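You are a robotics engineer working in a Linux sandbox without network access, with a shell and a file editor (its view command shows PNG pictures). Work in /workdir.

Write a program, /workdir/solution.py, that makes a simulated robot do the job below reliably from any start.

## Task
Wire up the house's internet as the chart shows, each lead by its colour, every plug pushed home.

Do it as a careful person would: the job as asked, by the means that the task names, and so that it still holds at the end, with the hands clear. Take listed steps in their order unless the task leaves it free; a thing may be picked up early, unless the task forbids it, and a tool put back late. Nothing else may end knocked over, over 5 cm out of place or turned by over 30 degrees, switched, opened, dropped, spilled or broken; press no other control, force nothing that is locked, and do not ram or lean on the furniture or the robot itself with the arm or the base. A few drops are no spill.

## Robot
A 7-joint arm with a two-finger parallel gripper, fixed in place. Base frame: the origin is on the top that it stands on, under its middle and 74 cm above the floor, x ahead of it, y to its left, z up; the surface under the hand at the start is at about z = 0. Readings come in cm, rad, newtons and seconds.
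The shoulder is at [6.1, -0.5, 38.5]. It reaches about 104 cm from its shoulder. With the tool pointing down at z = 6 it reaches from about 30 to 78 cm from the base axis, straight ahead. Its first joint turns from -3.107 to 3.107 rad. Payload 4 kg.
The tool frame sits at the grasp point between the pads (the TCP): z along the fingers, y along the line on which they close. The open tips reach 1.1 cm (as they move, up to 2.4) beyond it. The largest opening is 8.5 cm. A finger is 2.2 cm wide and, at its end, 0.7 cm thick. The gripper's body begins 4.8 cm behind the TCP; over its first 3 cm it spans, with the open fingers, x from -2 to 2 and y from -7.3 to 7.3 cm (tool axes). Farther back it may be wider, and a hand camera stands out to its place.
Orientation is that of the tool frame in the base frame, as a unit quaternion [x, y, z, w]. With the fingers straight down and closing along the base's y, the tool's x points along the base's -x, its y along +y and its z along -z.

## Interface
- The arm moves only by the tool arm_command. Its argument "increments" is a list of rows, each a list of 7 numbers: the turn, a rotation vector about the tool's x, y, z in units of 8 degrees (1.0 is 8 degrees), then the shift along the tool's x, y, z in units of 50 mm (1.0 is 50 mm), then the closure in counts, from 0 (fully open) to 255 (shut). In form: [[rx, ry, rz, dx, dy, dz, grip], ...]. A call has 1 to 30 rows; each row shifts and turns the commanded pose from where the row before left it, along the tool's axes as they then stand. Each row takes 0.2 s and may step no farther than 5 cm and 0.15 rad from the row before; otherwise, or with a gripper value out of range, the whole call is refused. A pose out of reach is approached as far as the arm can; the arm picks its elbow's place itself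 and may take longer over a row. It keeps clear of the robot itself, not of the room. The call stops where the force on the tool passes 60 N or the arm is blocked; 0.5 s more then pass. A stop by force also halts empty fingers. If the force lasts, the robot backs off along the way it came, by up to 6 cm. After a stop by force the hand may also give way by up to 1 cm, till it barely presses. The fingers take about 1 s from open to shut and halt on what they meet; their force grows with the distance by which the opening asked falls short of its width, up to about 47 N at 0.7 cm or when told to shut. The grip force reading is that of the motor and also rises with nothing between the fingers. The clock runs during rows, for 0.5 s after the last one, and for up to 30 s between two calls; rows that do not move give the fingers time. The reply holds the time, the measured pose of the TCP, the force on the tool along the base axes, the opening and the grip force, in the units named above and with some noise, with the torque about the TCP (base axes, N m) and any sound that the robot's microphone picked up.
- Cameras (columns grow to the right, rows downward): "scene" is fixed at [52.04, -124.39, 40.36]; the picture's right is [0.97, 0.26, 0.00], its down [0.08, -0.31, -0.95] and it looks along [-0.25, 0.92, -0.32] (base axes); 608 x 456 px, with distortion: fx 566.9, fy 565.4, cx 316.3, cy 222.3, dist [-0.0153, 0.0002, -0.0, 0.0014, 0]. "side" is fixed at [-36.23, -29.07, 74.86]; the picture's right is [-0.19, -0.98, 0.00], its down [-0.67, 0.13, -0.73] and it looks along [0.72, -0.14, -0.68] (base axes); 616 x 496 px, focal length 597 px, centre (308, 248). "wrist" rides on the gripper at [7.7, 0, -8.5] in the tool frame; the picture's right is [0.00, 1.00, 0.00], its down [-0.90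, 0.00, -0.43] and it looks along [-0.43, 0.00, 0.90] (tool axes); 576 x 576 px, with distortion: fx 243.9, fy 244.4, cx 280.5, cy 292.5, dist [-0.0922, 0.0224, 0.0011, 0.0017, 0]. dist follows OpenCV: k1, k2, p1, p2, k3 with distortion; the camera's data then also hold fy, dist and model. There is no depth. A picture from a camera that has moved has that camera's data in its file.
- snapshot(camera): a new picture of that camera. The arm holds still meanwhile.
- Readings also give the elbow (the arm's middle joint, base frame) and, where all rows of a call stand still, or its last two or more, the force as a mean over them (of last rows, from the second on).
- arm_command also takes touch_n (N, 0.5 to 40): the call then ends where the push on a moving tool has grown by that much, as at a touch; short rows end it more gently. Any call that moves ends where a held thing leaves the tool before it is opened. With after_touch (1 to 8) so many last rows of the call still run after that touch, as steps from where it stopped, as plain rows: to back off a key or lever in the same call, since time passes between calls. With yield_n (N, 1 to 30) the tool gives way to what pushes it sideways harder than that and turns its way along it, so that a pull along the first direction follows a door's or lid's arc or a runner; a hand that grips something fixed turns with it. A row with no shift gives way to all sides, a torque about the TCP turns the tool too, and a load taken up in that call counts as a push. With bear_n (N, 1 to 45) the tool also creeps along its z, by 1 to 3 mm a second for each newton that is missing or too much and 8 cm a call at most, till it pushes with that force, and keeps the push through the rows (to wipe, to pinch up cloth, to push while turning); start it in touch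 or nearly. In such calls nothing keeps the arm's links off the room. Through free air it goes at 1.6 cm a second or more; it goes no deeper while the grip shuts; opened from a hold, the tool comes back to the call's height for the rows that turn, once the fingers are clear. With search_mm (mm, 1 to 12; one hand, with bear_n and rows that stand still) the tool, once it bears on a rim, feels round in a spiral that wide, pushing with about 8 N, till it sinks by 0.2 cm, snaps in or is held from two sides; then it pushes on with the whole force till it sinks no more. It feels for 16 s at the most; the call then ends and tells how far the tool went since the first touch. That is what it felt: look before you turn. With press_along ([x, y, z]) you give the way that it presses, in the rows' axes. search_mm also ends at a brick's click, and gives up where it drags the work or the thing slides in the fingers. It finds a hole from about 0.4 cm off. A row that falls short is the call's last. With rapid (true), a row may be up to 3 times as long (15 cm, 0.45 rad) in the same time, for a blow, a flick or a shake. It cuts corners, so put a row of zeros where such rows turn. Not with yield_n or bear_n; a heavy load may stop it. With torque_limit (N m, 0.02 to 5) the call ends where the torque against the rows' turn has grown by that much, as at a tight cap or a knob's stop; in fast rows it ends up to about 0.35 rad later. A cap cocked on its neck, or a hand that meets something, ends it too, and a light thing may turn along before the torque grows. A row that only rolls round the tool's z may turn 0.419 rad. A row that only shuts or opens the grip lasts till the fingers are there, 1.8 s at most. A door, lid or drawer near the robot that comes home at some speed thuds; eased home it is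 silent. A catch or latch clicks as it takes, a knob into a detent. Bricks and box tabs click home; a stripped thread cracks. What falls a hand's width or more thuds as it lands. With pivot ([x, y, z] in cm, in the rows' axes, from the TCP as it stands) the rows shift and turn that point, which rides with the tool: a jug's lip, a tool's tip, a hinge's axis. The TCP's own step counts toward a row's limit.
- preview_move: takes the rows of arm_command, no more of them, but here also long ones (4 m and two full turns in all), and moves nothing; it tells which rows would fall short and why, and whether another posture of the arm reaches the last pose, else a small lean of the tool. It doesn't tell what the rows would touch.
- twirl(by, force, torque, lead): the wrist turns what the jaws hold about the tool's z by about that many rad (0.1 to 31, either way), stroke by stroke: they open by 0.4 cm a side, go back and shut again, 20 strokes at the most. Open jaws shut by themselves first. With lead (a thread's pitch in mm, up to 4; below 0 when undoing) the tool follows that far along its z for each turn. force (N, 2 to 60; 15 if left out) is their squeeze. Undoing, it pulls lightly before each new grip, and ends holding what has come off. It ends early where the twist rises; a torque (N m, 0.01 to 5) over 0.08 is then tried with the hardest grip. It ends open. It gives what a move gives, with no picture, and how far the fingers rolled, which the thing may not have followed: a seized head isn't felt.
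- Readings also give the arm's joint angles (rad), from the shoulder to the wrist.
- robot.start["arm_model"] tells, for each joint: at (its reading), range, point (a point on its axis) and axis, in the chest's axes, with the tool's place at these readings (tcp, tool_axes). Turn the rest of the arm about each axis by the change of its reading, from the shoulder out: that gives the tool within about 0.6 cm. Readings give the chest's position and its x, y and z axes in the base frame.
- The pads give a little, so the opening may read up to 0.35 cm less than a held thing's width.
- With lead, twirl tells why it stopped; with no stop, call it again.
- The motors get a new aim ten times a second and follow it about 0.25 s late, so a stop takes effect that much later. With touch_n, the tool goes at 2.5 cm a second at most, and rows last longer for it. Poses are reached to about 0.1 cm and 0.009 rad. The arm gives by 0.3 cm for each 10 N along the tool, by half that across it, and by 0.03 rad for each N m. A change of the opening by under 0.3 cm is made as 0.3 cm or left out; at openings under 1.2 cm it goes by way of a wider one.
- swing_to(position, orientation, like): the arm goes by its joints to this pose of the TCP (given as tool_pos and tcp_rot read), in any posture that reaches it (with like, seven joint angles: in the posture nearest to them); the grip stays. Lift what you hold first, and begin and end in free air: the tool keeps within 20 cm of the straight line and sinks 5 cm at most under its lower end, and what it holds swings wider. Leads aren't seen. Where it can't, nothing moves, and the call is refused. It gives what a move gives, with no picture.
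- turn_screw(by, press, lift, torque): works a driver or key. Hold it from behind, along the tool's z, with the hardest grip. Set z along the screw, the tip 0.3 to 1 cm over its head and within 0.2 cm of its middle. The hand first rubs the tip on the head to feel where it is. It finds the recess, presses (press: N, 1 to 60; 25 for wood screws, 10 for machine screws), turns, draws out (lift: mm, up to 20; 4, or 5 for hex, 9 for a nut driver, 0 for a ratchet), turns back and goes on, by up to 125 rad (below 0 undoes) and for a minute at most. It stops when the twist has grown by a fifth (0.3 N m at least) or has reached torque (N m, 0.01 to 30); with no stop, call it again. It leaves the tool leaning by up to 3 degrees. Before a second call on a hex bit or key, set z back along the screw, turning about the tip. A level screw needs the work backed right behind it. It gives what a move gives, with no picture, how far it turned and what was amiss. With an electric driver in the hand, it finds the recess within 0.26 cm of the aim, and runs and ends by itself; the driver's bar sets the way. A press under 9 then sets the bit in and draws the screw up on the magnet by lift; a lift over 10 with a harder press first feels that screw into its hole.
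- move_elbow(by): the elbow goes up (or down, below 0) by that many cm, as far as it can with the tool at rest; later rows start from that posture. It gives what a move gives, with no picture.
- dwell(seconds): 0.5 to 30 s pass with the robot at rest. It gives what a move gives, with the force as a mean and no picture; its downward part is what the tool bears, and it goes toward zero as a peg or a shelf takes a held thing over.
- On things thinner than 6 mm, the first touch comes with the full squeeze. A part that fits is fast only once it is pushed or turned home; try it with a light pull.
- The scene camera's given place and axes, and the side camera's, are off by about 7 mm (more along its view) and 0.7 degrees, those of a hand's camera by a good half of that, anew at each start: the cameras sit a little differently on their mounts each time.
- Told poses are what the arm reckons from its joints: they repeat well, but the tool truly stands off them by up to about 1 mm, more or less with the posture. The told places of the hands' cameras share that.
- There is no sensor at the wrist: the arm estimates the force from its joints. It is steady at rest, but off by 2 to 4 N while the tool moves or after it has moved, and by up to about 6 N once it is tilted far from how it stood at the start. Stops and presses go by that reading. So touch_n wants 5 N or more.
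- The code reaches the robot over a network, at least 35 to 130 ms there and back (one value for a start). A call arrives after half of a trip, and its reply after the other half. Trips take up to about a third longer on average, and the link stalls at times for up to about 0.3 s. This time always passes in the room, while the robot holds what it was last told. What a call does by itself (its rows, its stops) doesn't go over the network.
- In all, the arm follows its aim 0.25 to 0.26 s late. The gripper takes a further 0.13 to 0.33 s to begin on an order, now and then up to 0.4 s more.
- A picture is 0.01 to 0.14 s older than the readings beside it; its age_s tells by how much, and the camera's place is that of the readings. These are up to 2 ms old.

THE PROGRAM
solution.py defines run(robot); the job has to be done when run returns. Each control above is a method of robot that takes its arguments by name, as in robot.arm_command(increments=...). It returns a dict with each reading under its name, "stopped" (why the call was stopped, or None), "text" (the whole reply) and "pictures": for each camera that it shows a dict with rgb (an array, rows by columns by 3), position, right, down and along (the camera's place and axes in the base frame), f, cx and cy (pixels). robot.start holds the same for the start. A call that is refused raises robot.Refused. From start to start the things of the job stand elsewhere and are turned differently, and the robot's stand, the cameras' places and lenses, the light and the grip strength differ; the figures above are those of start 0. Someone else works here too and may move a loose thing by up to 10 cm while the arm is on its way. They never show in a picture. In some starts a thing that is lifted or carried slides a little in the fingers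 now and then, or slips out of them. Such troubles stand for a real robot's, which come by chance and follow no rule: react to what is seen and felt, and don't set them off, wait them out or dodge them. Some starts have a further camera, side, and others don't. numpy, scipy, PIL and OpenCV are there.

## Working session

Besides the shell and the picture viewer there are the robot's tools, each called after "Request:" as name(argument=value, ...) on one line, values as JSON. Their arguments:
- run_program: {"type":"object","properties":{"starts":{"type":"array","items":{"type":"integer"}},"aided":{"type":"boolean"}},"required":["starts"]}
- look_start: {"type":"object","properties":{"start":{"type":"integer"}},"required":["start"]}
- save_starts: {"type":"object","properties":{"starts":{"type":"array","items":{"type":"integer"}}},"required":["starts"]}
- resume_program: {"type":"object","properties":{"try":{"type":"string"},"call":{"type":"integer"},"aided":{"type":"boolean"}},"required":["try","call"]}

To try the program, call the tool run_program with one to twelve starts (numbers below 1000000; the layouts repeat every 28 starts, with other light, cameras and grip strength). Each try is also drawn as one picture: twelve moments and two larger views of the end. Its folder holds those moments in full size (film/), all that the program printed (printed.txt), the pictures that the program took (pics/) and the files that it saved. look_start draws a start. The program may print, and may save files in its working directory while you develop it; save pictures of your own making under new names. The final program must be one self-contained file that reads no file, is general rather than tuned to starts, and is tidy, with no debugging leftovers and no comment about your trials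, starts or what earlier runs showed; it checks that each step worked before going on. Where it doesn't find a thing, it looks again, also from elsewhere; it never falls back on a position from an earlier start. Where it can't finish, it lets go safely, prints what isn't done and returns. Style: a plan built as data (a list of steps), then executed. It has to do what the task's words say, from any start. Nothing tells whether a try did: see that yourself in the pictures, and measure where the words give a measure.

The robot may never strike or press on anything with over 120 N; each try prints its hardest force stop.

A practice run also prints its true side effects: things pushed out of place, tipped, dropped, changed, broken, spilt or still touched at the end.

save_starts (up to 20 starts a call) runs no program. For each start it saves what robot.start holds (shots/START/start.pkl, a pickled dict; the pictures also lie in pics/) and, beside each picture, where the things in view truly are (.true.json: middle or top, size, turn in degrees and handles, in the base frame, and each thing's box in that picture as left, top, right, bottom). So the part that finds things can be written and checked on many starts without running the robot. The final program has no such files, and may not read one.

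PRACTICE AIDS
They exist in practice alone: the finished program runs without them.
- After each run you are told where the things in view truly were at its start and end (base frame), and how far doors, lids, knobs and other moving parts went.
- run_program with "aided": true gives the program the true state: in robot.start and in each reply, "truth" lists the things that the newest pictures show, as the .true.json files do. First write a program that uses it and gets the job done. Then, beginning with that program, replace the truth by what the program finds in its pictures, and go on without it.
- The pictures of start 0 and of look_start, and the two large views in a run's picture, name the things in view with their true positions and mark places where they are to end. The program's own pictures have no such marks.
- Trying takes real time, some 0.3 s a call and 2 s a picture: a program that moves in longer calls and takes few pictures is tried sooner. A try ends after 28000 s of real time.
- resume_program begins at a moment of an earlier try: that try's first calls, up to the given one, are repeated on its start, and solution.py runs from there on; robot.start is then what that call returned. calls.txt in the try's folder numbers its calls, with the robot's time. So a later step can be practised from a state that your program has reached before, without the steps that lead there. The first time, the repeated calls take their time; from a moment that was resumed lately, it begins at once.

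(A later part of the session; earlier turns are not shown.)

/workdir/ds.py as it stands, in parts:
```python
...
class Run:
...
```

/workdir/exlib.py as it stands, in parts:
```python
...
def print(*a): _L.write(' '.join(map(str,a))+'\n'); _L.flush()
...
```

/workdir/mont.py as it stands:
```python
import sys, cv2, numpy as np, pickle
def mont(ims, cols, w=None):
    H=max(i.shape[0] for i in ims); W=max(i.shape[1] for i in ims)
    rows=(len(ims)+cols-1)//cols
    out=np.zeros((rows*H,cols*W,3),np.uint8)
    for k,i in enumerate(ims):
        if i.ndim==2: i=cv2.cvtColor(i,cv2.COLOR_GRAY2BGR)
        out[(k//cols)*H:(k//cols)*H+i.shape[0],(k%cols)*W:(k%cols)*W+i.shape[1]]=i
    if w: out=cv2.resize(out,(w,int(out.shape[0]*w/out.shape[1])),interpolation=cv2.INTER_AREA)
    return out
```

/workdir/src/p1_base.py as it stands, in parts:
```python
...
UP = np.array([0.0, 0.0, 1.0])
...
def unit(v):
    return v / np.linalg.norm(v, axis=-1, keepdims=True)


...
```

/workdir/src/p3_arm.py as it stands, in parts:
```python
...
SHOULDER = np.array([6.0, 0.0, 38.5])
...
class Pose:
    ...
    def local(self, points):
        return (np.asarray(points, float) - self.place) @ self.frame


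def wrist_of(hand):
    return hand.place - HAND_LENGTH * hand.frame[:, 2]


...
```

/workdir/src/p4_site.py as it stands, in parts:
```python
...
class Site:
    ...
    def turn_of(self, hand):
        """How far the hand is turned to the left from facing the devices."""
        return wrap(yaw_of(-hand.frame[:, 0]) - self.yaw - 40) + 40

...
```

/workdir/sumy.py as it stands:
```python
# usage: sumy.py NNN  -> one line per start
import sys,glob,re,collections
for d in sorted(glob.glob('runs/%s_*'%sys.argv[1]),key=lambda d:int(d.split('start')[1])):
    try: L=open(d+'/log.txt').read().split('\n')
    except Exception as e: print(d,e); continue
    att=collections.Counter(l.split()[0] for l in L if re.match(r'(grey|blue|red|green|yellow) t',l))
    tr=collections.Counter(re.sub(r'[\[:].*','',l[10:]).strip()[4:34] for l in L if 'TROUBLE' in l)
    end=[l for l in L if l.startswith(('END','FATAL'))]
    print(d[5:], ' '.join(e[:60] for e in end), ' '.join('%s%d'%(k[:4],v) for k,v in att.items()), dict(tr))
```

Request:
run_program(starts=[0,1,2,3,7,9,12,13,15,20,23,25], aided=true)

```text
start 0: the program ran to its end; ended at 822 s after 586 calls; force stops 0; side effects: none; picture: runs/014_start0/film.png
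truly, at the start (base frame, cm): yellow lead middle [18.8, -32.9, 0.4]; yellow plug middle [24.4, -21.6, 0.7], turned -43.0 degrees; yellow plug middle [30.0, -27.3, 0.7], turned -45.0 degrees; blue lead middle [41.8, -57.8, 0.4]; blue plug middle [41.3, -45.6, 0.7], turned -12.0 degrees; blue plug middle [49.2, -47.3, 0.7], turned -12.0 degrees; green lead middle [13.0, -29.9, 0.5]; green plug middle [20.3, -19.6, 0.7], turned -54.0 degrees; green plug middle [25.0, -26.1, 0.7], turned -53.0 degrees; red lead middle [45.7, -69.9, 0.4]; red plug middle [47.8, -57.5, 0.7], turned -28.0 degrees; red plug middle [54.9, -61.3, 0.7], turned -28.0 degrees; grey lead middle [28.3, -40.7, 0.4]; grey plug middle [34.8, -29.9, 0.7], turned -50.0 degrees; grey plug middle [40.0, -36.0, 0.7], turned -50.0 degrees; wiring chart middle [61.5, -17.1, 13.3], turned -52.0 degrees
truly, at the end (base frame, cm): yellow lead middle [18.3, -25.3, 1.8]; yellow plug middle [22.1, -12.6, 3.4], turned -45.0 degrees; yellow plug middle [30.9, -21.4, 3.4], turned -45.0 degrees; blue lead middle [35.0, -40.2, 1.6]; blue plug middle [33.9, -24.4, 3.4], turned -44.0 degrees; blue plug middle [50.4, -40.9, 3.4], turned -46.0 degrees; green lead middle [38.6, -43.2, 2.4]; green plug middle [36.2, -26.7, 3.4], turned -45.0 degrees; green plug middle [55.0, -45.5, 3.4], turned -46.0 degrees; red lead middle [35.2, -42.1, 1.7]; red plug middle [38.6, -29.1, 3.4], turned -43.0 degrees; red plug middle [48.0, -38.5, 3.4], turned -46.0 degrees; grey lead middle [43.1, -47.5, 1.7]; grey plug middle [40.9, -31.4, 3.4], turned -44.0 degrees; grey plug middle [59.7, -50.2, 3.4], turned -46.0 degrees; wiring chart middle [61.5, -17.1, 13.3], turned -52.0 degrees
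red lead: the plug does not go in
yellow lead: the plug does not go in

start 1: the program ran to its end; ended at 2257 s after 1820 calls; force stops 0; side effects: none; picture: runs/014_start1/film.png
truly, at the start (base frame, cm): yellow lead middle [22.9, -35.5, 0.5]; yellow plug middle [25.9, -23.5, 0.8], turned -32.0 degrees; yellow plug middle [33.7, -28.1, 0.7], turned -40.0 degrees; blue lead middle [41.3, -60.5, 0.6]; blue plug middle [45.7, -48.2, 0.7], turned -37.0 degrees; blue plug middle [51.3, -53.7, 0.8], turned -35.0 degrees; green lead middle [16.5, -30.9, 0.5]; green plug middle [16.0, -17.9, 0.7], turned -14.0 degrees; green plug middle [23.5, -21.0, 0.7], turned -15.0 degrees; red lead middle [46.1, -69.0, 0.6]; red plug middle [55.0, -60.0, 0.7], turned -61.0 degrees; red plug middle [58.1, -66.4, 0.7], turned -58.0 degrees; grey lead middle [30.9, -49.7, 0.4]; grey plug middle [36.7, -38.5, 0.7], turned -46.0 degrees; grey plug middle [42.2, -44.2, 0.7], turned -46.0 degrees
truly, at the end (base frame, cm): yellow lead middle [31.2, -29.9, 3.1]; yellow plug middle [34.5, -25.0, 3.4], turned 136.0 degrees; yellow plug middle [25.7, -16.2, 3.4], turned -42.0 degrees; blue lead middle [37.8, -37.5, 2.7]; blue plug middle [37.4, -27.9, 3.4], turned -46.0 degrees; blue plug middle [33.4, -30.5, 0.8], turned 15.0 degrees; green lead middle [41.6, -46.0, 2.8]; green plug middle [39.7, -30.2, 3.4], turned -46.0 degrees; green plug middle [58.5, -49.0, 3.4], turned -47.0 degrees; red lead middle [45.1, -45.0, 2.3]; red plug middle [36.8, -52.5, 1.3], turned 138.0 degrees; red plug middle [51.6, -42.2, 3.4], turned -43.0 degrees; grey lead middle [46.6, -45.6, 2.7]; grey plug middle [44.4, -34.9, 3.4], turned -47.0 degrees; grey plug middle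 [63.2, -53.7, 3.4], turned -47.0 degrees; wiring chart middle [60.6, -16.0, 13.3], turned -36.0 degrees
blue lead: the plug is not where it was seen
blue lead: the plug is not where it was seen
blue lead: the plug is not where it was seen
blue lead: no loose plug is to be seen
blue lead: no loose plug is to be seen
blue lead: no loose plug is to be seen
blue lead: no loose plug is to be seen
red lead: there is no free place for the plug
red lead: there is no free place for the plug
red lead: there is no free place for the plug
red lead: there is no free place for the plug
red lead: the fingers met something on their way down
red lead: there is no free place for the plug
red lead: the arm was stopped on its way: stopped in row 3: the force on the tool changed by as much as was asked; the commanded pose now lies on the row's line, as far along as the tool got
yellow lead: the arm was stopped on its way: stopped in row 6: the force on the tool changed by as much as was asked; the commanded pose now lies on the row's line, as far along as the tool got
blue lead: the plug is not where it was seen
blue lead: the plug is not where it was seen
blue lead: no loose plug is to be seen
blue lead: no loose plug is to be seen
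blue lead: no loose plug is to be seen
blue lead: no loose plug is to be seen
blue lead: no loose plug is to be seen
blue lead: no loose plug is to be seen
red lead: the fingers closed on nothing
red lead: the fingers closed on more than the plug
red lead: there is no free place for the plug
red lead: there is no free place for the plug
red lead: there is no free place for the plug
red lead: there is no free place for the plug
red lead: the plug has been moved
red lead: the fingers closed on nothing

start 2: the program ran to its end; ended at 537 s after 387 calls; force stops 0; side effects: none; picture: runs/014_start2/film.png
truly, at the start (base frame, cm): yellow lead middle [20.7, -37.6, 0.4]; yellow plug middle [28.3, -27.5, 0.7], turned -55.0 degrees; yellow plug middle [32.8, -34.0, 0.7], turned -55.0 degrees; blue lead middle [44.6, -66.8, 0.4]; blue plug middle [45.6, -54.3, 0.7], turned -22.0 degrees; blue plug middle [52.3, -57.0, 0.8], turned -20.0 degrees; green lead middle [13.5, -42.9, 0.3]; green plug middle [19.4, -31.7, 0.7], turned -48.0 degrees; green plug middle [24.9, -37.8, 0.8], turned -46.0 degrees; red lead middle [47.7, -69.0, 0.5]; red plug middle [57.7, -60.0, 0.7], turned -60.0 degrees; red plug middle [59.7, -68.6, 0.7], turned -67.0 degrees; grey lead middle [36.0, -52.2, 0.4]; grey plug middle [38.5, -39.8, 0.7], turned -30.0 degrees; grey plug middle [45.4, -43.8, 0.7], turned -30.0 degrees; wiring chart middle [60.3, -17.2, 13.3], turned -46.0 degrees
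truly, at the end (base frame, cm): yellow lead middle [31.6, -41.8, 0.4]; yellow plug middle [28.4, -29.5, 0.7], turned -1.0 degrees; yellow plug middle [35.5, -30.2, 0.7], turned -3.0 degrees; blue lead middle [44.1, -45.3, 2.3]; blue plug middle [41.0, -31.5, 3.4], turned -44.0 degrees; blue plug middle [57.4, -47.9, 3.4], turned -47.0 degrees; green lead middle [43.0, -55.1, 1.4]; green plug middle [26.5, -43.4, 1.0], turned 50.0 degrees; green plug middle [61.6, -52.9, 3.5], turned -50.0 degrees; red lead middle [45.2, -50.2, 2.3]; red plug middle [45.6, -36.1, 3.4], turned -44.0 degrees; red plug middle [55.2, -45.6, 3.4], turned -45.0 degrees; grey lead middle [49.5, -53.3, 2.0]; grey plug middle [48.0, -38.5, 3.3], turned -45.0 degrees; grey plug middle [66.7, -57.2, 3.4], turned -47.0 degrees; wiring chart middle [60.3, -17.2, 13.3], turned -46.0 degrees
red lead: the arm was stopped on its way: stopped in row 11: the force on the tool changed by as much as was asked; the commanded pose now lies on the row's line, as far along as the tool got

start 3: the program ran to its end; ended at 1347 s after 1106 calls; force stops 0; side effects: none; picture: runs/014_start3/film.png
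truly, at the start (base frame, cm): yellow lead middle [6.3, -48.4, 0.4]; yellow plug middle [20.2, -48.0, 0.7], turned -102.0 degrees; yellow plug middle [14.7, -56.9, 0.8], turned -108.0 degrees; blue lead middle [34.8, -61.9, 0.4]; blue plug middle [44.4, -53.7, 0.7], turned -68.0 degrees; blue plug middle [47.4, -61.2, 0.7], turned -68.0 degrees; green lead middle [11.4, -39.9, 0.4]; green plug middle [12.9, -27.4, 0.7], turned -25.0 degrees; green plug middle [20.2, -30.9, 0.7], turned -25.0 degrees; red lead middle [48.4, -75.6, 0.4]; red plug middle [55.9, -65.4, 0.7], turned -55.0 degrees; red plug middle [60.5, -72.0, 0.7], turned -55.0 degrees; grey lead middle [23.6, -55.7, 0.4]; grey plug middle [32.8, -47.0, 0.7], turned -64.0 degrees; grey plug middle [36.0, -54.3, 0.7], turned -66.0 degrees; wiring chart middle [66.6, -34.7, 13.3], turned -45.0 degrees
truly, at the end (base frame, cm): yellow lead middle [17.0, -38.2, 0.5]; yellow plug middle [18.9, -48.6, 2.0], turned 172.0 degrees; yellow plug middle [19.6, -50.5, 0.7], turned -155.0 degrees; blue lead middle [34.0, -53.5, 1.8]; blue plug middle [33.8, -38.5, 3.5], turned -46.0 degrees; blue plug middle [50.3, -55.0, 3.4], turned -47.0 degrees; green lead middle [38.6, -57.3, 2.0]; green plug middle [36.3, -40.9, 3.4], turned -44.0 degrees; green plug middle [55.0, -59.7, 3.4], turned -47.0 degrees; red lead middle [35.4, -56.4, 1.9]; red plug middle [38.6, -43.2, 3.4], turned -45.0 degrees; red plug middle [48.0, -52.7, 3.4], turned -46.0 degrees; grey lead middle [43.1, -61.8, 2.1]; grey plug middle [40.9, -45.5, 3.4], turned -44.0 degrees; grey plug middle [59.6, -64.4, 3.4], turned -48.0 degrees; wiring chart middle [66.6, -34.7, 13.3], turned -45.0 degrees
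red lead: the fingers closed on nothing
red lead: the fingers closed on nothing
red lead: the plug lies out of the hand's reach
red lead: the plug lies out of the hand's reach
red lead: the fingers closed on nothing
red lead: the arm was stopped on its way: stopped in row 3: the force on the tool changed by as much as was asked; the commanded pose now lies on the row's line, as far along as the tool got
red lead: the arm was stopped on its way: stopped in row 6: the arm was blocked; the commanded pose is now the measured one
red lead: the plug lies out of the hand's reach
yellow lead: there is no free place for the plug
yellow lead: the plug has been moved
yellow lead: there is no free place for the plug
yellow lead: there is no free place for the plug
yellow lead: there is no free place for the plug
yellow lead: there is no free place for the plug
yellow lead: there is no free place for the plug
yellow lead: the plug lies out of the hand's reach
yellow lead: there is no free place for the plug
yellow lead: there is no free place for the plug
yellow lead: there is no free place for the plug
yellow lead: the plug lies out of the hand's reach
yellow lead: the plug is not where it was seen
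yellow lead: the arm was stopped on its way: stopped in row 8: the held thing left the tool; the commanded pose is now the measured one

start 7: the program ran to its end; ended at 658 s after 453 calls; force stops 0; side effects: none; picture: runs/014_start7/film.png
truly, at the start (base frame, cm): yellow lead middle [13.7, -35.0, 0.4]; yellow plug middle [19.4, -23.8, 0.7], turned -45.0 degrees; yellow plug middle [25.0, -29.4, 0.7], turned -45.0 degrees; blue lead middle [33.7, -56.1, 0.4]; blue plug middle [38.5, -44.1, 0.7], turned -39.0 degrees; blue plug middle [44.1, -49.7, 0.7], turned -37.0 degrees; green lead middle [1.4, -24.6, 0.4]; green plug middle [10.6, -16.0, 0.7], turned -65.0 degrees; green plug middle [13.9, -23.3, 0.7], turned -65.0 degrees; red lead middle [33.7, -63.6, 0.5]; red plug middle [38.4, -51.2, 0.7], turned -38.0 degrees; red plug middle [44.6, -58.1, 0.7], turned -40.0 degrees; grey lead middle [18.4, -45.8, 0.4]; grey plug middle [26.7, -36.3, 0.7], turned -60.0 degrees; grey plug middle [30.7, -43.3, 0.7], turned -60.0 degrees
truly, at the end (base frame, cm): yellow lead middle [16.5, -38.2, 0.4]; yellow plug middle [26.1, -30.8, 0.7], turned -66.0 degrees; yellow plug middle [26.7, -32.8, 0.7], turned -45.0 degrees; blue lead middle [31.5, -43.7, 1.6]; blue plug middle [30.4, -27.9, 3.4], turned -44.0 degrees; blue plug middle [46.9, -44.4, 3.4], turned -46.0 degrees; green lead middle [35.3, -50.8, 1.6]; green plug middle [28.7, -34.8, 0.9], turned -1.0 degrees; green plug middle [51.5, -49.1, 3.4], turned -47.0 degrees; red lead middle [32.0, -45.9, 1.6]; red plug middle [35.0, -32.6, 3.4], turned -45.0 degrees; red plug middle [44.5, -42.1, 3.4], turned -46.0 degrees; grey lead middle [39.5, -51.1, 1.7]; grey plug middle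 [37.4, -34.9, 3.4], turned -44.0 degrees; grey plug middle [56.1, -53.7, 3.4], turned -47.0 degrees
grey lead: the plug does not go in
red lead: the arm does not reach the place
green lead: the arm does not reach the place

start 9: the program ran to its end; ended at 597 s after 440 calls; force stops 0; side effects: none; picture: runs/014_start9/film.png
truly, at the start (base frame, cm): yellow lead middle [39.7, -24.7, 0.4]; yellow plug middle [36.6, -12.5, 0.7], turned -4.0 degrees; yellow plug middle [44.6, -13.1, 0.7], turned -3.0 degrees; blue lead middle [55.1, -26.2, 0.4]; blue plug middle [55.3, -14.0, 0.7], turned -18.0 degrees; blue plug middle [61.4, -15.5, 0.7], turned -15.0 degrees; green lead middle [25.5, -18.5, 0.4]; green plug middle [23.6, -6.0, 0.7], turned -10.0 degrees; green plug middle [31.5, -7.4, 0.7], turned -10.0 degrees; red lead middle [75.4, -22.6, 0.4]; red plug middle [70.9, -10.8, 0.7], turned 3.0 degrees; red plug middle [78.9, -10.4, 0.7], turned 3.0 degrees; grey lead middle [42.8, -22.8, 0.5]; grey plug middle [41.3, -10.2, 0.7], turned -12.0 degrees; grey plug middle [49.0, -12.1, 0.7], turned -10.0 degrees
truly, at the end (base frame, cm): yellow lead middle [40.4, -23.8, 0.4]; yellow plug middle [36.6, -12.5, 0.7], turned -6.0 degrees; yellow plug middle [46.7, -11.5, 0.7], turned -13.0 degrees; blue lead middle [54.8, -16.6, 1.5]; blue plug middle [45.8, -7.6, 1.2], turned -3.0 degrees; blue plug middle [59.5, -3.3, 3.4], turned -2.0 degrees; green lead middle [25.5, -18.5, 0.4]; green plug middle [23.6, -6.0, 0.7], turned -10.0 degrees; green plug middle [31.5, -7.4, 0.7], turned -10.0 degrees; red lead middle [75.4, -22.6, 0.4]; red plug middle [70.9, -10.8, 0.7], turned 3.0 degrees; red plug middle [78.9, -10.4, 0.7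], turned 3.0 degrees; grey lead middle [57.0, -12.4, 2.3]; grey plug middle [46.1, -3.4, 3.4], turned 0.0 degrees; grey plug middle [72.7, -3.3, 3.4], turned -2.0 degrees; wiring chart middle [35.3, 18.9, 13.3], turned -7.0 degrees
blue lead: the arm was stopped on its way: stopped in row 16: the force on the tool changed by as much as was asked; the commanded pose now lies on the row's line, as far along as the tool got
blue lead: the plug is not where it was seen
blue lead: the plug is not where it was seen
blue lead: the plug is not where it was seen
blue lead: the plug is not where it was seen

start 12: the program ran to its end; ended at 651 s after 437 calls; force stops 0; side effects: none; picture: runs/014_start12/film.png
truly, at the start (base frame, cm): yellow lead middle [43.9, -31.8, 0.5]; yellow plug middle [37.2, -20.9, 0.7], turned 16.0 degrees; yellow plug middle [44.8, -19.5, 0.7], turned 15.0 degrees; blue lead middle [64.3, -26.2, 0.4]; blue plug middle [56.1, -16.6, 0.7], turned 22.0 degrees; blue plug middle [63.6, -13.6, 0.7], turned 22.0 degrees; green lead middle [17.0, -30.2, 0.4]; green plug middle [15.8, -17.7, 0.7], turned -13.0 degrees; green plug middle [23.6, -19.4, 0.7], turned -13.0 degrees; red lead middle [75.3, -26.8, 0.4]; red plug middle [68.5, -16.2, 0.7], turned 14.0 degrees; red plug middle [76.3, -14.2, 0.7], turned 14.0 degrees; grey lead middle [45.7, -24.3, 0.4]; grey plug middle [40.4, -12.7, 0.7], turned 6.0 degrees; grey plug middle [48.5, -12.1, 0.7], turned 7.0 degrees; wiring chart middle [52.8, 18.7, 13.3], turned 3.0 degrees
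truly, at the end (base frame, cm): yellow lead middle [50.3, -26.1, 0.5]; yellow plug middle [38.2, -19.4, 0.7], turned 41.0 degrees; yellow plug middle [52.7, -12.0, 0.9], turned 8.0 degrees; blue lead middle [48.0, -19.0, 1.7]; blue plug middle [36.2, -8.3, 3.4], turned 1.0 degrees; blue plug middle [59.4, -8.7, 3.4], turned -4.0 degrees; green lead middle [61.3, -23.4, 1.3]; green plug middle [47.2, -18.8, 0.8], turned 43.0 degrees; green plug middle [66.1, -8.3, 3.4], turned -1.0 degrees; red lead middle [49.5, -19.8, 1.8]; red plug middle [42.8, -8.3, 3.4], turned 0.0 degrees; red plug middle [56.3, -8.3, 3.4], turned 1.0 degrees; grey lead middle [61.2, -17.7, 1.8]; grey plug middle [46.2, -8.3, 3.4], turned 2.0 degrees; grey plug middle [72.7, -8.5, 3.4], turned 0.0 degrees
red lead: the arm was stopped on its way: stopped in row 10: the force on the tool changed by as much as was asked; the commanded pose now lies on the row's line, as far along as the tool got

start 13: the program ran to its end; ended at 901 s after 639 calls; force stops 0; side effects: none; picture: runs/014_start13/film.png
truly, at the start (base frame, cm): yellow lead middle [30.1, -20.3, 0.4]; yellow plug middle [29.1, -7.8, 0.7], turned -14.0 degrees; yellow plug middle [36.8, -9.6, 0.7], turned -14.0 degrees; blue lead middle [62.3, -27.2, 0.4]; blue plug middle [54.4, -17.3, 0.7], turned 20.0 degrees; blue plug middle [61.9, -14.6, 0.7], turned 20.0 degrees; green lead middle [31.6, -29.4, 0.4]; green plug middle [24.1, -19.3, 0.8], turned 17.0 degrees; green plug middle [31.7, -16.7, 0.7], turned 20.0 degrees; red lead middle [75.1, -26.6, 0.4]; red plug middle [70.3, -14.9, 0.7], turned 4.0 degrees; red plug middle [78.3, -14.4, 0.7], turned 4.0 degrees; grey lead middle [44.8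, -18.4, 0.4]; grey plug middle [41.1, -6.4, 0.7], turned -1.0 degrees; grey plug middle [49.0, -6.6, 0.7], turned -1.0 degrees
truly, at the end (base frame, cm): yellow lead middle [25.5, -15.0, 1.8]; yellow plug middle [19.5, -3.3, 3.4], turned 0.0 degrees; yellow plug middle [31.9, -3.3, 3.4], turned -2.0 degrees; blue lead middle [47.8, -13.8, 1.7]; blue plug middle [36.2, -3.3, 3.4], turned 1.0 degrees; blue plug middle [59.5, -3.3, 3.4], turned -1.0 degrees; green lead middle [53.1, -13.3, 2.6]; green plug middle [39.5, -3.3, 3.4], turned 0.0 degrees; green plug middle [66.1, -3.3, 3.5], turned -1.0 degrees; red lead middle [49.5, -14.9, 1.8]; red plug middle [42.8, -3.3, 3.4], turned 0.0 degrees; red plug middle [56.2, -3.3, 3.4], turned -1.0 degrees; grey lead middle [57.5, -12.3, 2.7]; grey plug middle [46.2, -3.3, 3.4], turned 2.0 degrees; grey plug middle [72.8, -3.3, 3.4], turned 0.0 degrees; wiring chart middle [38.9, 20.9, 13.3], turned -2.0 degrees
blue lead: the arm was stopped on its way: stopped in row 9: the force on the tool changed by as much as was asked; the commanded pose now lies on the row's line, as far along as the tool got
green lead: the fingers closed on nothing

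start 15: the program ran to its end; ended at 157 s after 111 calls; force stops 0; side effects: none; picture: runs/014_start15/film.png
truly, at the start (base frame, cm): yellow lead middle [38.5, -7.1, 0.4]; yellow plug middle [31.3, 3.3, 0.7], turned 17.0 degrees; yellow plug middle [38.9, 5.6, 0.7], turned 17.0 degrees; blue lead middle [71.7, 6.3, 0.3]; blue plug middle [60.7, 12.9, 0.7], turned 42.0 degrees; blue plug middle [67.1, 17.9, 0.7], turned 38.0 degrees; green lead middle [48.1, -17.0, 0.3]; green plug middle [40.1, -7.8, 0.7], turned 22.0 degrees; green plug middle [47.1, -4.1, 0.7], turned 21.0 degrees; red lead middle [76.8, 17.9, 0.4]; red plug middle [67.8, 26.7, 0.7], turned 27.0 degrees; red plug middle [74.9, 30.3, 0.7], turned 27.0 degrees; grey lead middle [58.6, 4.7, 0.4]; grey plug middle [46.8, 9.8, 0.7], turned 48.0 degrees; grey plug middle [52.6, 15.4, 0.7], turned 51.0 degrees; wiring chart middle [29.5, 42.5, 13.3], turned 42.0 degrees
truly, at the end (base frame, cm): yellow lead middle [38.5, -7.1, 0.4]; yellow plug middle [31.3, 3.3, 0.7], turned 17.0 degrees; yellow plug middle [38.9, 5.6, 0.7], turned 17.0 degrees; blue lead middle [71.8, 7.2, 0.3]; blue plug middle [64.4, 16.9, 0.7], turned 21.0 degrees; blue plug middle [67.1, 18.0, 0.7], turned 40.0 degrees; green lead middle [48.1, -17.0, 0.3]; green plug middle [40.1, -7.8, 0.7], turned 22.0 degrees; green plug middle [47.1, -4.1, 0.7], turned 21.0 degrees; red lead middle [76.8, 17.9, 0.4]; red plug middle [67.8, 26.7, 0.7], turned 27.0 degrees; red plug middle [74.9, 30.3, 0.7], turned 27.0 degrees; grey lead middle [67.4, 24.2, 1.7]; grey plug middle [51.9, 22.1, 0.8], turned 80.0 degrees; grey plug middle [64.3, 38.5, 3.4], turned 44.0 degrees; wiring chart middle [29.5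, 42.5, 13.3], turned 42.0 degrees
grey lead: the arm does not reach the place

start 20: the program ran to its end; ended at 1064 s after 745 calls; force stops 0; side effects: none; picture: runs/014_start20/film.png
truly, at the start (base frame, cm): yellow lead middle [28.9, -22.3, 0.4]; yellow plug middle [27.6, -9.7, 0.7], turned -12.0 degrees; yellow plug middle [35.4, -11.4, 0.7], turned -13.0 degrees; blue lead middle [56.4, -29.9, 0.5]; blue plug middle [51.0, -18.3, 0.7], turned 7.0 degrees; blue plug middle [59.0, -17.7, 0.7], turned 7.0 degrees; green lead middle [12.5, -21.4, 0.4]; green plug middle [14.8, -9.0, 0.7], turned -29.0 degrees; green plug middle [21.8, -13.0, 0.7], turned -29.0 degrees; red lead middle [80.8, -24.3, 0.4]; red plug middle [76.8, -12.3, 0.7], turned 0.0 degrees; red plug middle [84.8, -12.3, 0.7], turned 0.0 degrees; grey lead middle [50.3, -27.0, 0.4]; grey plug middle [46.5, -14.8, 0.7], turned -1.0 degrees; grey plug middle [54.4, -15.3, 0.7], turned 0.0 degrees; wiring chart middle [47.7, 13.7, 13.3], turned 10.0 degrees
truly, at the end (base frame, cm): yellow lead middle [30.8, -20.0, 1.9]; yellow plug middle [24.5, -8.3, 3.5], turned 0.0 degrees; yellow plug middle [37.0, -8.3, 3.4], turned -1.0 degrees; blue lead middle [52.7, -18.8, 1.7]; blue plug middle [41.2, -8.3, 3.4], turned -1.0 degrees; blue plug middle [64.5, -8.3, 3.4], turned -2.0 degrees; green lead middle [57.6, -18.4, 2.8]; green plug middle [44.5, -8.3, 3.4], turned 1.0 degrees; green plug middle [71.1, -8.5, 3.5], turned -2.0 degrees; red lead middle [54.4, -19.9, 1.8]; red plug middle [47.8, -8.3, 3.4], turned 1.0 degrees; red plug middle [61.2, -8.3, 3.4], turned -1.0 degrees; grey lead middle [63.0, -17.4, 3.5]; grey plug middle [51.2, -8.3, 3.4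], turned 2.0 degrees; grey plug middle [77.7, -8.3, 3.4], turned -2.0 degrees; wiring chart middle [47.7, 13.7, 13.3], turned 10.0 degrees
blue lead: the arm was stopped on its way: stopped in row 3: the held thing left the tool; the commanded pose is now the measured one
blue lead: there is no free place for the plug
yellow lead: the fingers met something on their way down

start 23: the program ran to its end; ended at 707 s after 490 calls; force stops 0; side effects: none; picture: runs/014_start23/film.png
truly, at the start (base frame, cm): yellow lead middle [7.1, -43.9, 0.4]; yellow plug middle [14.1, -34.9, 0.7], turned 152.0 degrees; yellow plug middle [18.1, -41.0, 1.1], turned 94.0 degrees; blue lead middle [16.9, -59.2, 0.4]; blue plug middle [23.8, -48.2, 0.7], turned -50.0 degrees; blue plug middle [28.3, -54.8, 0.8], turned -48.0 degrees; green lead middle [-0.3, -29.9, 0.4]; green plug middle [3.4, -17.5, 0.7], turned -34.0 degrees; green plug middle [9.6, -22.7, 0.7], turned -34.0 degrees; red lead middle [29.6, -60.2, 0.4]; red plug middle [38.8, -51.9, 0.7], turned -68.0 degrees; red plug middle [42.3, -59.1, 0.7], turned -66.0 degrees; grey lead middle [18.6, -47.5, 0.5]; grey plug middle [26.3, -37.5, 0.7], turned -58.0 degrees; grey plug middle [30.5, -44.3, 0.7], turned -58.0 degrees; wiring chart middle [46.2, -16.6, 13.3], turned -39.0 degrees
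truly, at the end (base frame, cm): yellow lead middle [8.0, -45.8, 0.6]; yellow plug middle [17.9, -41.3, 2.1], turned 131.0 degrees; yellow plug middle [19.6, -42.6, 0.7], turned 93.0 degrees; blue lead middle [28.2, -45.4, 2.5]; blue plug middle [26.7, -31.4, 3.4], turned -47.0 degrees; blue plug middle [43.3, -48.0, 3.3], turned -45.0 degrees; green lead middle [31.4, -50.2, 3.0]; green plug middle [29.2, -33.8, 3.4], turned -45.0 degrees; green plug middle [48.0, -52.6, 3.4], turned -46.0 degrees; red lead middle [29.6, -50.2, 2.0]; red plug middle [31.5, -36.1, 3.4], turned -44.0 degrees; red plug middle [41.0, -45.6, 3.4], turned -45.0 degrees; grey lead middle [35.4, -53.7, 2.6]; grey plug middle [33.8, -38.4, 3.4], turned -45.0 degrees; grey plug middle [52.6, -57.2, 3.4], turned -47.0 degrees; wiring chart middle [46.2, -16.6, 13.3], turned -39.0 degrees
blue lead: the fingers closed on nothing
yellow lead: the plug is not where it was seen
yellow lead: the fingers closed on nothing

start 25: the program ran to its end; ended at 694 s after 540 calls; force stops 0; side effects: none; picture: runs/014_start25/film.png
truly, at the start (base frame, cm): yellow lead middle [21.9, -35.6, 0.4]; yellow plug middle [31.2, -26.9, 0.7], turned -65.0 degrees; yellow plug middle [34.5, -34.2, 0.7], turned -65.0 degrees; blue lead middle [41.9, -65.8, 0.5]; blue plug middle [43.4, -53.2, 0.7], turned -26.0 degrees; blue plug middle [50.6, -56.8, 0.7], turned -26.0 degrees; green lead middle [7.0, -33.0, 0.4]; green plug middle [18.0, -26.8, 0.7], turned -79.0 degrees; green plug middle [19.5, -34.7, 0.7], turned -79.0 degrees; red lead middle [47.4, -67.1, 0.4]; red plug middle [56.2, -57.9, 0.7], turned -62.0 degrees; red plug middle [59.8, -65.1, 0.7], turned -61.0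 degrees; grey lead middle [35.6, -52.9, 0.4]; grey plug middle [40.1, -41.1, 0.7], turned -40.0 degrees; grey plug middle [46.3, -46.2, 0.7], turned -40.0 degrees; wiring chart middle [62.8, -19.0, 13.3], turned -51.0 degrees
truly, at the end (base frame, cm): yellow lead middle [25.2, -32.3, 1.9]; yellow plug middle [29.2, -19.7, 3.4], turned -45.0 degrees; yellow plug middle [38.0, -28.5, 3.4], turned -45.0 degrees; blue lead middle [41.7, -47.1, 1.7]; blue plug middle [41.0, -31.5, 3.4], turned -44.0 degrees; blue plug middle [57.5, -47.9, 3.4], turned -46.0 degrees; green lead middle [45.7, -50.2, 4.8]; green plug middle [43.3, -33.8, 3.4], turned -45.0 degrees; green plug middle [62.1, -52.6, 3.4], turned -47.0 degrees; red lead middle [44.4, -49.5, 3.3]; red plug middle [45.7, -36.1, 3.4], turned -44.0 degrees; red plug middle [55.2, -45.6, 3.4], turned -45.0 degrees; grey lead middle [49.4, -53.7, 2.0]; grey plug middle [48.0, -38.5, 3.4], turned -43.0 degrees; grey plug middle [66.7, -57.2, 3.4], turned -47.0 degrees; wiring chart middle [62.8, -19.0, 13.3], turned -51.0 degrees
blue lead: the arm was stopped on its way: stopped in row 9: the force on the tool changed by as much as was asked; the commanded pose now lies on the row's line, as far along as the tool got
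green lead: the fingers closed on more than the plug
```

```bash
cd /workdir; python sumy.py 014; for s in 2 7 12 15 23; do echo "== $s"; grep -B7 FATAL runs/014_start$s/log.txt | cut -c1-230; grep -A30 FATAL runs/014_start$s/log.txt | tail -5 | cut -c1-200; done
```

```text
014_start0 END seated 10 t 822.4 snaps 126 grey2 blue2 red4 gree3 yell3 {'plug does not go in': 2}
014_start1 END seated 8 t 2257.0 snaps 451 grey2 blue17 red23 gree4 yell6 {'plug is not where it was seen': 5, 'oose plug is to be seen': 10, 'e is no free place for the plu': 9, 'fingers met something on their': 1, 'arm was stopped on its way': 2, 'fingers closed on nothing': 2, 'fingers closed on more than th': 1, 'plug has been moved': 1}
014_start2 FATAL Traceback (most recent call last): END seated 7 t 535.6 snaps 83 grey2 blue4 red3 gree2 {'arm was stopped on its way': 1}
014_start3 END seated 8 t 1346.7 snaps 243 grey2 blue2 red11 gree3 yell16 {'fingers closed on nothing': 3, "plug lies out of the hand's re": 5, 'arm was stopped on its way': 3, 'e is no free place for the plu': 9, 'plug has been moved': 1, 'plug is not where it was seen': 1}
014_start7 FATAL Traceback (most recent call last): END seated 7 t 657.7 snaps 90 grey4 blue2 red3 gree3 {'plug does not go in': 1, 'arm does not reach the place': 2}
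014_start9 FATAL Traceback (most recent call last): END seated 3 t 596.6 snaps 116 grey2 blue8 {'arm was stopped on its way': 1, 'plug is not where it was seen': 4}
014_start12 FATAL Traceback (most recent call last): END seated 7 t 649.7 snaps 87 grey2 blue2 red5 gree3 {'arm was stopped on its way': 1}
014_start13 END seated 10 t 901.3 snaps 126 grey2 blue3 red2 gree3 yell3 {'arm was stopped on its way': 1, 'fingers closed on nothing': 1}
014_start15 FATAL Traceback (most recent call last): END seated 1 t 157.1 snaps 27 grey3 {'arm does not reach the place': 1}
014_start20 END seated 10 t 1064.1 snaps 151 grey2 blue4 red3 gree2 yell4 {'arm was stopped on its way': 1, 'e is no free place for the plu': 1, 'fingers met something on their': 1}
014_start23 FATAL Traceback (most recent call last): END seated 8 t 706.5 snaps 104 grey2 blue3 red2 gree4 yell4 {'fingers closed on nothing': 2, 'plug is not where it was seen': 1}
014_start25 END seated 10 t 694.0 snaps 110 grey2 blue3 red2 gree4 yell2 {'arm was stopped on its way': 1, 'fingers closed on more than th': 1}
== 2
  spotted 2 [(0.88, [-5.0, -20.0]), (0.52, [1.0, -19.0])]
  for ('router', '2')
  elbow -10.02 [-1.68, 0.84, -0.42, 2.23, 0.11, -0.2, -1.01]
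    [385 move] out of reach, approached as far as the arm can: row 1
     -> -2.58 [-1.44, 0.79, -0.09, 2.24, 0.9, -0.32, -1.87]
  plug [-4.51, -19.84, 1.16] [94.0, 5.0, -21.0] q 0.9 ok
  cover 0.02
FATAL Traceback (most recent call last):
Refused: the rows must be a list of 1 to 30 entries

END seated 7 t 535.6 snaps 83
== 7
    [443 arm_] out of reach, approached as far as the arm can: row 1 (row 1: joint 7 at its end (1 is at the shoulder); short by 1.2 cm and 0.017
    [444 arm_] out of reach, approached as far as the arm can: row 1 (row 1: joint 7 at its end (1 is at the shoulder); short by 1.2 cm and 0.017
    [445 arm_] stopped in row 13: touch
green t 654 snap 89 call 448
  elbow 30.01 [-0.38, 1.15, 1.94, 2.12, 2.13, -1.69, -2.9]
    [451 move] out of reach, approached as far as the arm can: row 1
     -> 27.63 [-0.32, 0.93, 1.75, 2.12, 2.22, -1.44, -3.06]
FATAL Traceback (most recent call last):
    elif 'would fall short' in rep: _REC['trace'].append((len(_REC['snaps']), 'preview ' + rep[:300]))
                                                                                           ~~~^^^^^^
KeyError: slice(None, 300, None)

END seated 7 t 657.7 snaps 90
== 12
    [431 move] out of reach, approached as far as the arm can: row 1
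     -> 27.56 [0.28, 1.12, 1.76, 1.87, 2.06, -1.65, -3.06]
  elbow 29.24 [0.2, 1.0, 1.86, 2.18, 2.21, -1.5, -2.68]
    [435 move] out of reach, approached as far as the arm can: row 1
     -> 20.08 [0.23, 0.6, 1.5, 2.18, 2.43, -1.1, -3.04]
  spotted 2 [(0.88, [8.0, -12.0]), (0.54, [29.0, -16.0])]
  for ('router', '2')
FATAL Traceback (most recent call last):
    elif 'would fall short' in rep: _REC['trace'].append((len(_REC['snaps']), 'preview ' + rep[:300]))
                                                                                           ~~~^^^^^^
KeyError: slice(None, 300, None)

END seated 7 t 649.7 snaps 87
== 15
    [101 arm_] out of reach, approached as far as the arm can: row 1 (row 1: joint 7 at its end (1 is at the shoulder); short by 1.0 cm and 0.017
    [102 arm_] out of reach, approached as far as the arm can: row 1 (row 1: joint 7 at its end (1 is at the shoulder); short by 1.0 cm and 0.017
grey t 154 snap 26 call 106
    [108 arm_] heard: thud
  elbow 26.54 [0.88, 1.25, 1.83, 1.71, 1.93, -1.83, -3.02]
    [109 move] out of reach, approached as far as the arm can: row 1
     -> 26.38 [0.9, 1.18, 1.74, 1.72, 1.98, -1.73, -3.05]
FATAL Traceback (most recent call last):
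    elif 'would fall short' in rep: _REC['trace'].append((len(_REC['snaps']), 'preview ' + rep[:300]))
                                                                                           ~~~^^^^^^
KeyError: slice(None, 300, None)

END seated 1 t 157.1 snaps 27
== 23
  grip 29 nose SHIFT cost 2.3 way 0.04 slide [ 2.5 -2.5] 
  elbow 15.05 [-0.64, 1.02, 0.76, 1.69, 2.73, -0.87, -1.85]
    [481 move] out of reach, approached as far as the arm can: row 1
     -> 10.27 [-0.77, 0.95, 0.53, 1.68, 2.98, -0.82, -2.07]
  took 0.0
  TROUBLE the fingers closed on nothing [-3.5, -16.2, 4.5]
yellow t 706 snap 104 call 489
FATAL Traceback (most recent call last):
    elif 'would fall short' in rep: _REC['trace'].append((len(_REC['snaps']), 'preview ' + rep[:300]))
                                                                                           ~~~^^^^^^
KeyError: slice(None, 300, None)

END seated 8 t 706.5 snaps 104
```

```bash
cd /workdir && python - <<'E'
from ds import *
for d,a,b in (('014_start15',28,108),):
    r=Run(d)
    for c in r.rec['calls']:
        if a<=c[0]<=b:
            h=Pose(np.array(c[3]),Rotation.from_quat(c[4]).as_matrix()); w=wrist_of(h); ac=unit(np.cross(UP,w-SHOULDER))
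            print(c[0],c[1][:4],np.round(r.site.pose.local(h.place)).astype(int),'turn',round(r.site.turn_of(h)),'lean',np.round(-h.frame[:,2]@r.site.pose.frame,1)[:2],'R',round(np.linalg.norm(w-SHOULDER)),np.round(c[7],1),'el',round((np.array(c[8])-SHOULDER)@ac))
E
grep -h "would fall" -r runs/00*/ --include=*.txt | head -3 | cut -c1-600
```

```text
30 arm_ [-16 -14  26] turn 0 lean [-0.  -0.1] R 38 [-0.2  0.3  0.   2.1 -0.1  0.8 -0.5] el 0
33 arm_ [  2 -14  26] turn 0 lean [-0.  -0.1] R 50 [ 0.1  0.5 -0.   1.7 -0.   1.  -0.9] el -1
36 arm_ [ 15 -14  26] turn 0 lean [ 0.  -0.1] R 60 [ 0.3  0.7 -0.   1.3 -0.   1.2 -1.1] el -1
39 arm_ [13 -9  9] turn -2 lean [ 0.4 -0.1] R 66 [ 0.4  1.2  0.1  1.   0.   1.4 -1.2] el 0
42 arm_ [ 9 -1 12] turn 0 lean [ 0.  -0.1] R 47 [ 0.4  0.8 -0.1  1.8 -0.   0.6 -1.2] el -2
45 arm_ [ 5 -9  9] turn 2 lean [-0.4 -0.1] R 36 [-0.3  0.9 -0.5  2.1  0.  -0.1 -0.7] el -12
46 move [ 5 -9  9] turn 2 lean [-0.4 -0.1] R 36 [-0.2  0.8 -0.3  2.1  1.2 -0.2 -2. ] el -7
49 arm_ [  9 -11   8] turn 6 lean [ 0.  -0.2] R 53 [-0.3  1.2 -0.9  1.5  0.8  1.  -1.5] el -18
50 move [  9 -11   8] turn 6 lean [ 0.  -0.2] R 53 [ 0.1  1.  -0.2  1.5  0.1  0.8 -1. ] el -5
51 arm_ [  9 -11   8] turn 6 lean [ 0.  -0.2] R 53 [ 0.1  1.  -0.2  1.5  0.1  0.8 -1. ] el -6
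53 arm_ [  9 -10   3] turn 6 lean [ 0.  -0.2] R 53 [ 0.1  1.1 -0.2  1.6  0.1  0.7 -1. ] el -5
54 arm_ [  9 -10   3] turn 6 lean [ 0.  -0.2] R 53 [ 0.1  1.1 -0.2  1.6  0.1  0.7 -1. ] el -5
55 arm_ [34 -4  9] turn 0 lean [ 0.  -0.2] R 72 [ 0.4  1.4 -0.2  0.4 -0.   1.4 -1.3] el -2
57 arm_ [34 -4  5] turn 0 lean [-0.  -0.2] R 72 [ 0.4  1.4 -0.2  0.4 -0.   1.3 -1.2] el -2
58 arm_ [34 -4  5] turn 0 lean [-0.  -0.2] R 72 [ 0.4  1.4 -0.2  0.4 -0.   1.3 -1.3] el -2
59 arm_ [34 -4  6] turn 0 lean [ 0.  -0.2] R 72 [ 0.4  1.4 -0.2  0.4 -0.   1.4 -1.2] el -2
60 arm_ [34 -4  6] turn 0 lean [ 0.  -0.2] R 72 [ 0.4  1.5 -0.2  0.4 -0.   1.4 -1.3] el -2
61 arm_ [34 -3  6] turn 0 lean [ 0.  -0.2] R 72 [ 0.5  1.4 -0.2  0.4 -0.   1.3 -1.3] el -2
62 arm_ [34 -3  6] turn 0 lean [-0.  -0.2] R 72 [ 0.5  1.4 -0.2  0.5 -0.   1.3 -1.3] el -2
63 arm_ [34 -3  6] turn -1 lean [ 0.  -0.2] R 72 [ 0.5  1.4 -0.1  0.5 -0.   1.3 -1.3] el -2
64 arm_ [34 -3  6] turn -1 lean [-0.  -0.2] R 71 [ 0.5  1.4 -0.1  0.5 -0.   1.3 -1.3] el -2
65 arm_ [34 -2  6] turn -1 lean [-0.  -0.1] R 71 [ 0.5  1.4 -0.1  0.5 -0.   1.3 -1.3] el -2
66 arm_ [34 -2  6] turn -1 lean [ 0.  -0.2] R 71 [ 0.5  1.4 -0.1  0.5 -0.   1.3 -1.3] el -2
67 arm_ [34 -2  6] turn -1 lean [-0.  -0.1] R 71 [ 0.5  1.4 -0.1  0.5 -0.   1.3 -1.3] el -2
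68 arm_ [34 -3 11] turn -1 lean [-0.  -0.1] R 71 [ 0.5  1.3 -0.1  0.5 -0.   1.4 -1.3] el -2
70 arm_ [ 15 -14  26] turn 0 lean [-0.  -0.1] R 60 [ 0.2  0.7 -0.2  1.3  0.1  1.2 -1.1] el -3
73 arm_ [ 28 -14  26] turn 0 lean [-0.  -0.1] R 71 [ 0.3  1.1 -0.1  0.5  0.1  1.5 -1.2] el -2
76 arm_ [ 12 -11   9] turn -2 lean [ 0.4 -0.1] R 65 [ 0.3  1.2 -0.1  1.   0.1  1.4 -1.2] el -2
79 arm_ [ 8 -2 12] turn 0 lean [-0.  -0.1] R 47 [ 0.3  0.8 -0.2  1.8  0.1  0.6 -1.2] el -4
82 arm_ [  4 -11   9] turn 2 lean [-0.4 -0.1] R 37 [-0.4  0.9 -0.5  2.1  0.2 -0.  -0.8] el -12
83 move [  4 -11   9] turn 2 lean [-0.4 -0.1] R 37 [-0.2  0.8 -0.3  2.1  1.3 -0.2 -2.1] el -7
86 arm_ [  9 -11   8] turn 52 lean [ 0.1 -0.1] R 53 [ 0.6  1.   0.6  1.6  2.5 -0.9 -2.8] el 12
87 move [  9 -11   8] turn 52 lean [ 0.1 -0.1] R 53 [ 0.4  0.9  0.3  1.6  2.8 -0.8 -3. ] el 5
88 arm_ [  9 -12   8] turn 51 lean [ 0.1 -0.1] R 53 [ 0.4  0.9  0.3  1.6  2.8 -0.8 -3. ] el 5
89 arm_ [  9 -12   9] turn 51 lean [ 0.1 -0. ] R 53 [ 0.5  0.9  0.3  1.6  2.8 -0.8 -3. ] el 6
91 arm_ [  9 -12   3] turn 51 lean [ 0.1 -0. ] R 53 [ 0.6  1.1  0.5  1.6  2.4 -0.8 -2.7] el 11
92 arm_ [  9 -12   3] turn 51 lean [ 0.1 -0. ] R 53 [ 0.6  1.1  0.5  1.6  2.4 -0.8 -2.7] el 11
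93 arm_ [ 7 -7  9] turn 6 lean [ 0.  -0.2] R 49 [ 1.   1.6  1.7  1.7  1.6 -1.8 -3.1] el 27
94 arm_ [ 7 -7  9] turn 6 lean [ 0.  -0.2] R 49 [ 1.   1.6  1.7  1.7  1.6 -1.8 -3.1] el 27
95 arm_ [ 7 -7  9] turn 6 lean [ 0.  -0.2] R 49 [ 1.   1.6  1.7  1.7  1.6 -1.8 -3.1] el 27
96 arm_ [ 7 -7  9] turn 6 lean [ 0.  -0.2] R 49 [ 1.   1.6  1.7  1.7  1.6 -1.8 -3.1] el 27
97 arm_ [ 7 -7  9] turn 6 lean [ 0.  -0.2] R 49 [ 1.   1.6  1.7  1.7  1.6 -1.8 -3.1] el 27
98 arm_ [ 7 -7  9] turn 6 lean [ 0.  -0.2] R 49 [ 1.   1.6  1.6  1.7  1.6 -1.8 -3.1] el 27
99 arm_ [ 7 -7  9] turn 6 lean [ 0.  -0.2] R 49 [ 1.   1.5  1.6  1.7  1.6 -1.8 -3.1] el 27
100 arm_ [ 7 -7  9] turn 6 lean [ 0.  -0.2] R 49 [ 1.   1.5  1.6  1.7  1.6 -1.7 -3.1] el 27
101 arm_ [ 7 -7  9] turn 6 lean [ 0.  -0.2] R 49 [ 1.   1.5  1.6  1.7  1.6 -1.7 -3.1] el 27
102 arm_ [ 8 -7  9] turn 6 lean [ 0.  -0.2] R 49 [ 1.   1.5  1.6  1.7  1.6 -1.7 -3.1] el 27
103 arm_ [ 8 -7  3] turn 6 lean [ 0.  -0.2] R 50 [ 1.   1.5  1.4  1.7  1.6 -1.6 -3.1] el 26
104 arm_ [ 8 -7  3] turn 6 lean [ 0.  -0.2] R 50 [ 1.   1.5  1.4  1.7  1.6 -1.6 -3.1] el 26
105 arm_ [ 8 -7  3] turn 7 lean [ 0.  -0.2] R 50 [ 1.   1.5  1.4  1.7  1.6 -1.6 -3.1] el 26
106 arm_ [ 8 -7 11] turn 7 lean [ 0.  -0.2] R 50 [ 1.   1.5  1.6  1.7  1.7 -1.8 -3.1] el 26
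108 arm_ [  2 -14  26] turn 0 lean [-0.  -0.1] R 50 [ 0.9  1.3  1.8  1.7  1.9 -1.8 -3. ] el 27
{'stopped': None, 'text': 'would fall short: row 2 (row 2: joint 4 at its end (1 is at the shoulder); short by 87.0 cm and 0.0 rad; another posture of the arm reaches the last pose)', 'would fall short': 'row 2 (row 2: joint 4 at its end (1 is at the shoulder); short by 87.0 cm and 0.0 rad; another posture of the arm reaches the last pose)', 'truth': [{'name': 'yellow lead', 'centre': [18.8, -32.9, 0.4], 'corners': [[11.9, -35.7, 0.2], [14.8, -39.5, 0.2], [28.4, -28.9, 0.7], [22.8, -23.3, 0.7]], 'top_z': 0.8}, {'name': 'yellow plug', 'centre': [24.4, -21.6, 0.7], 'size': [1.6, 1.4, 5.1], 'yaw'
```

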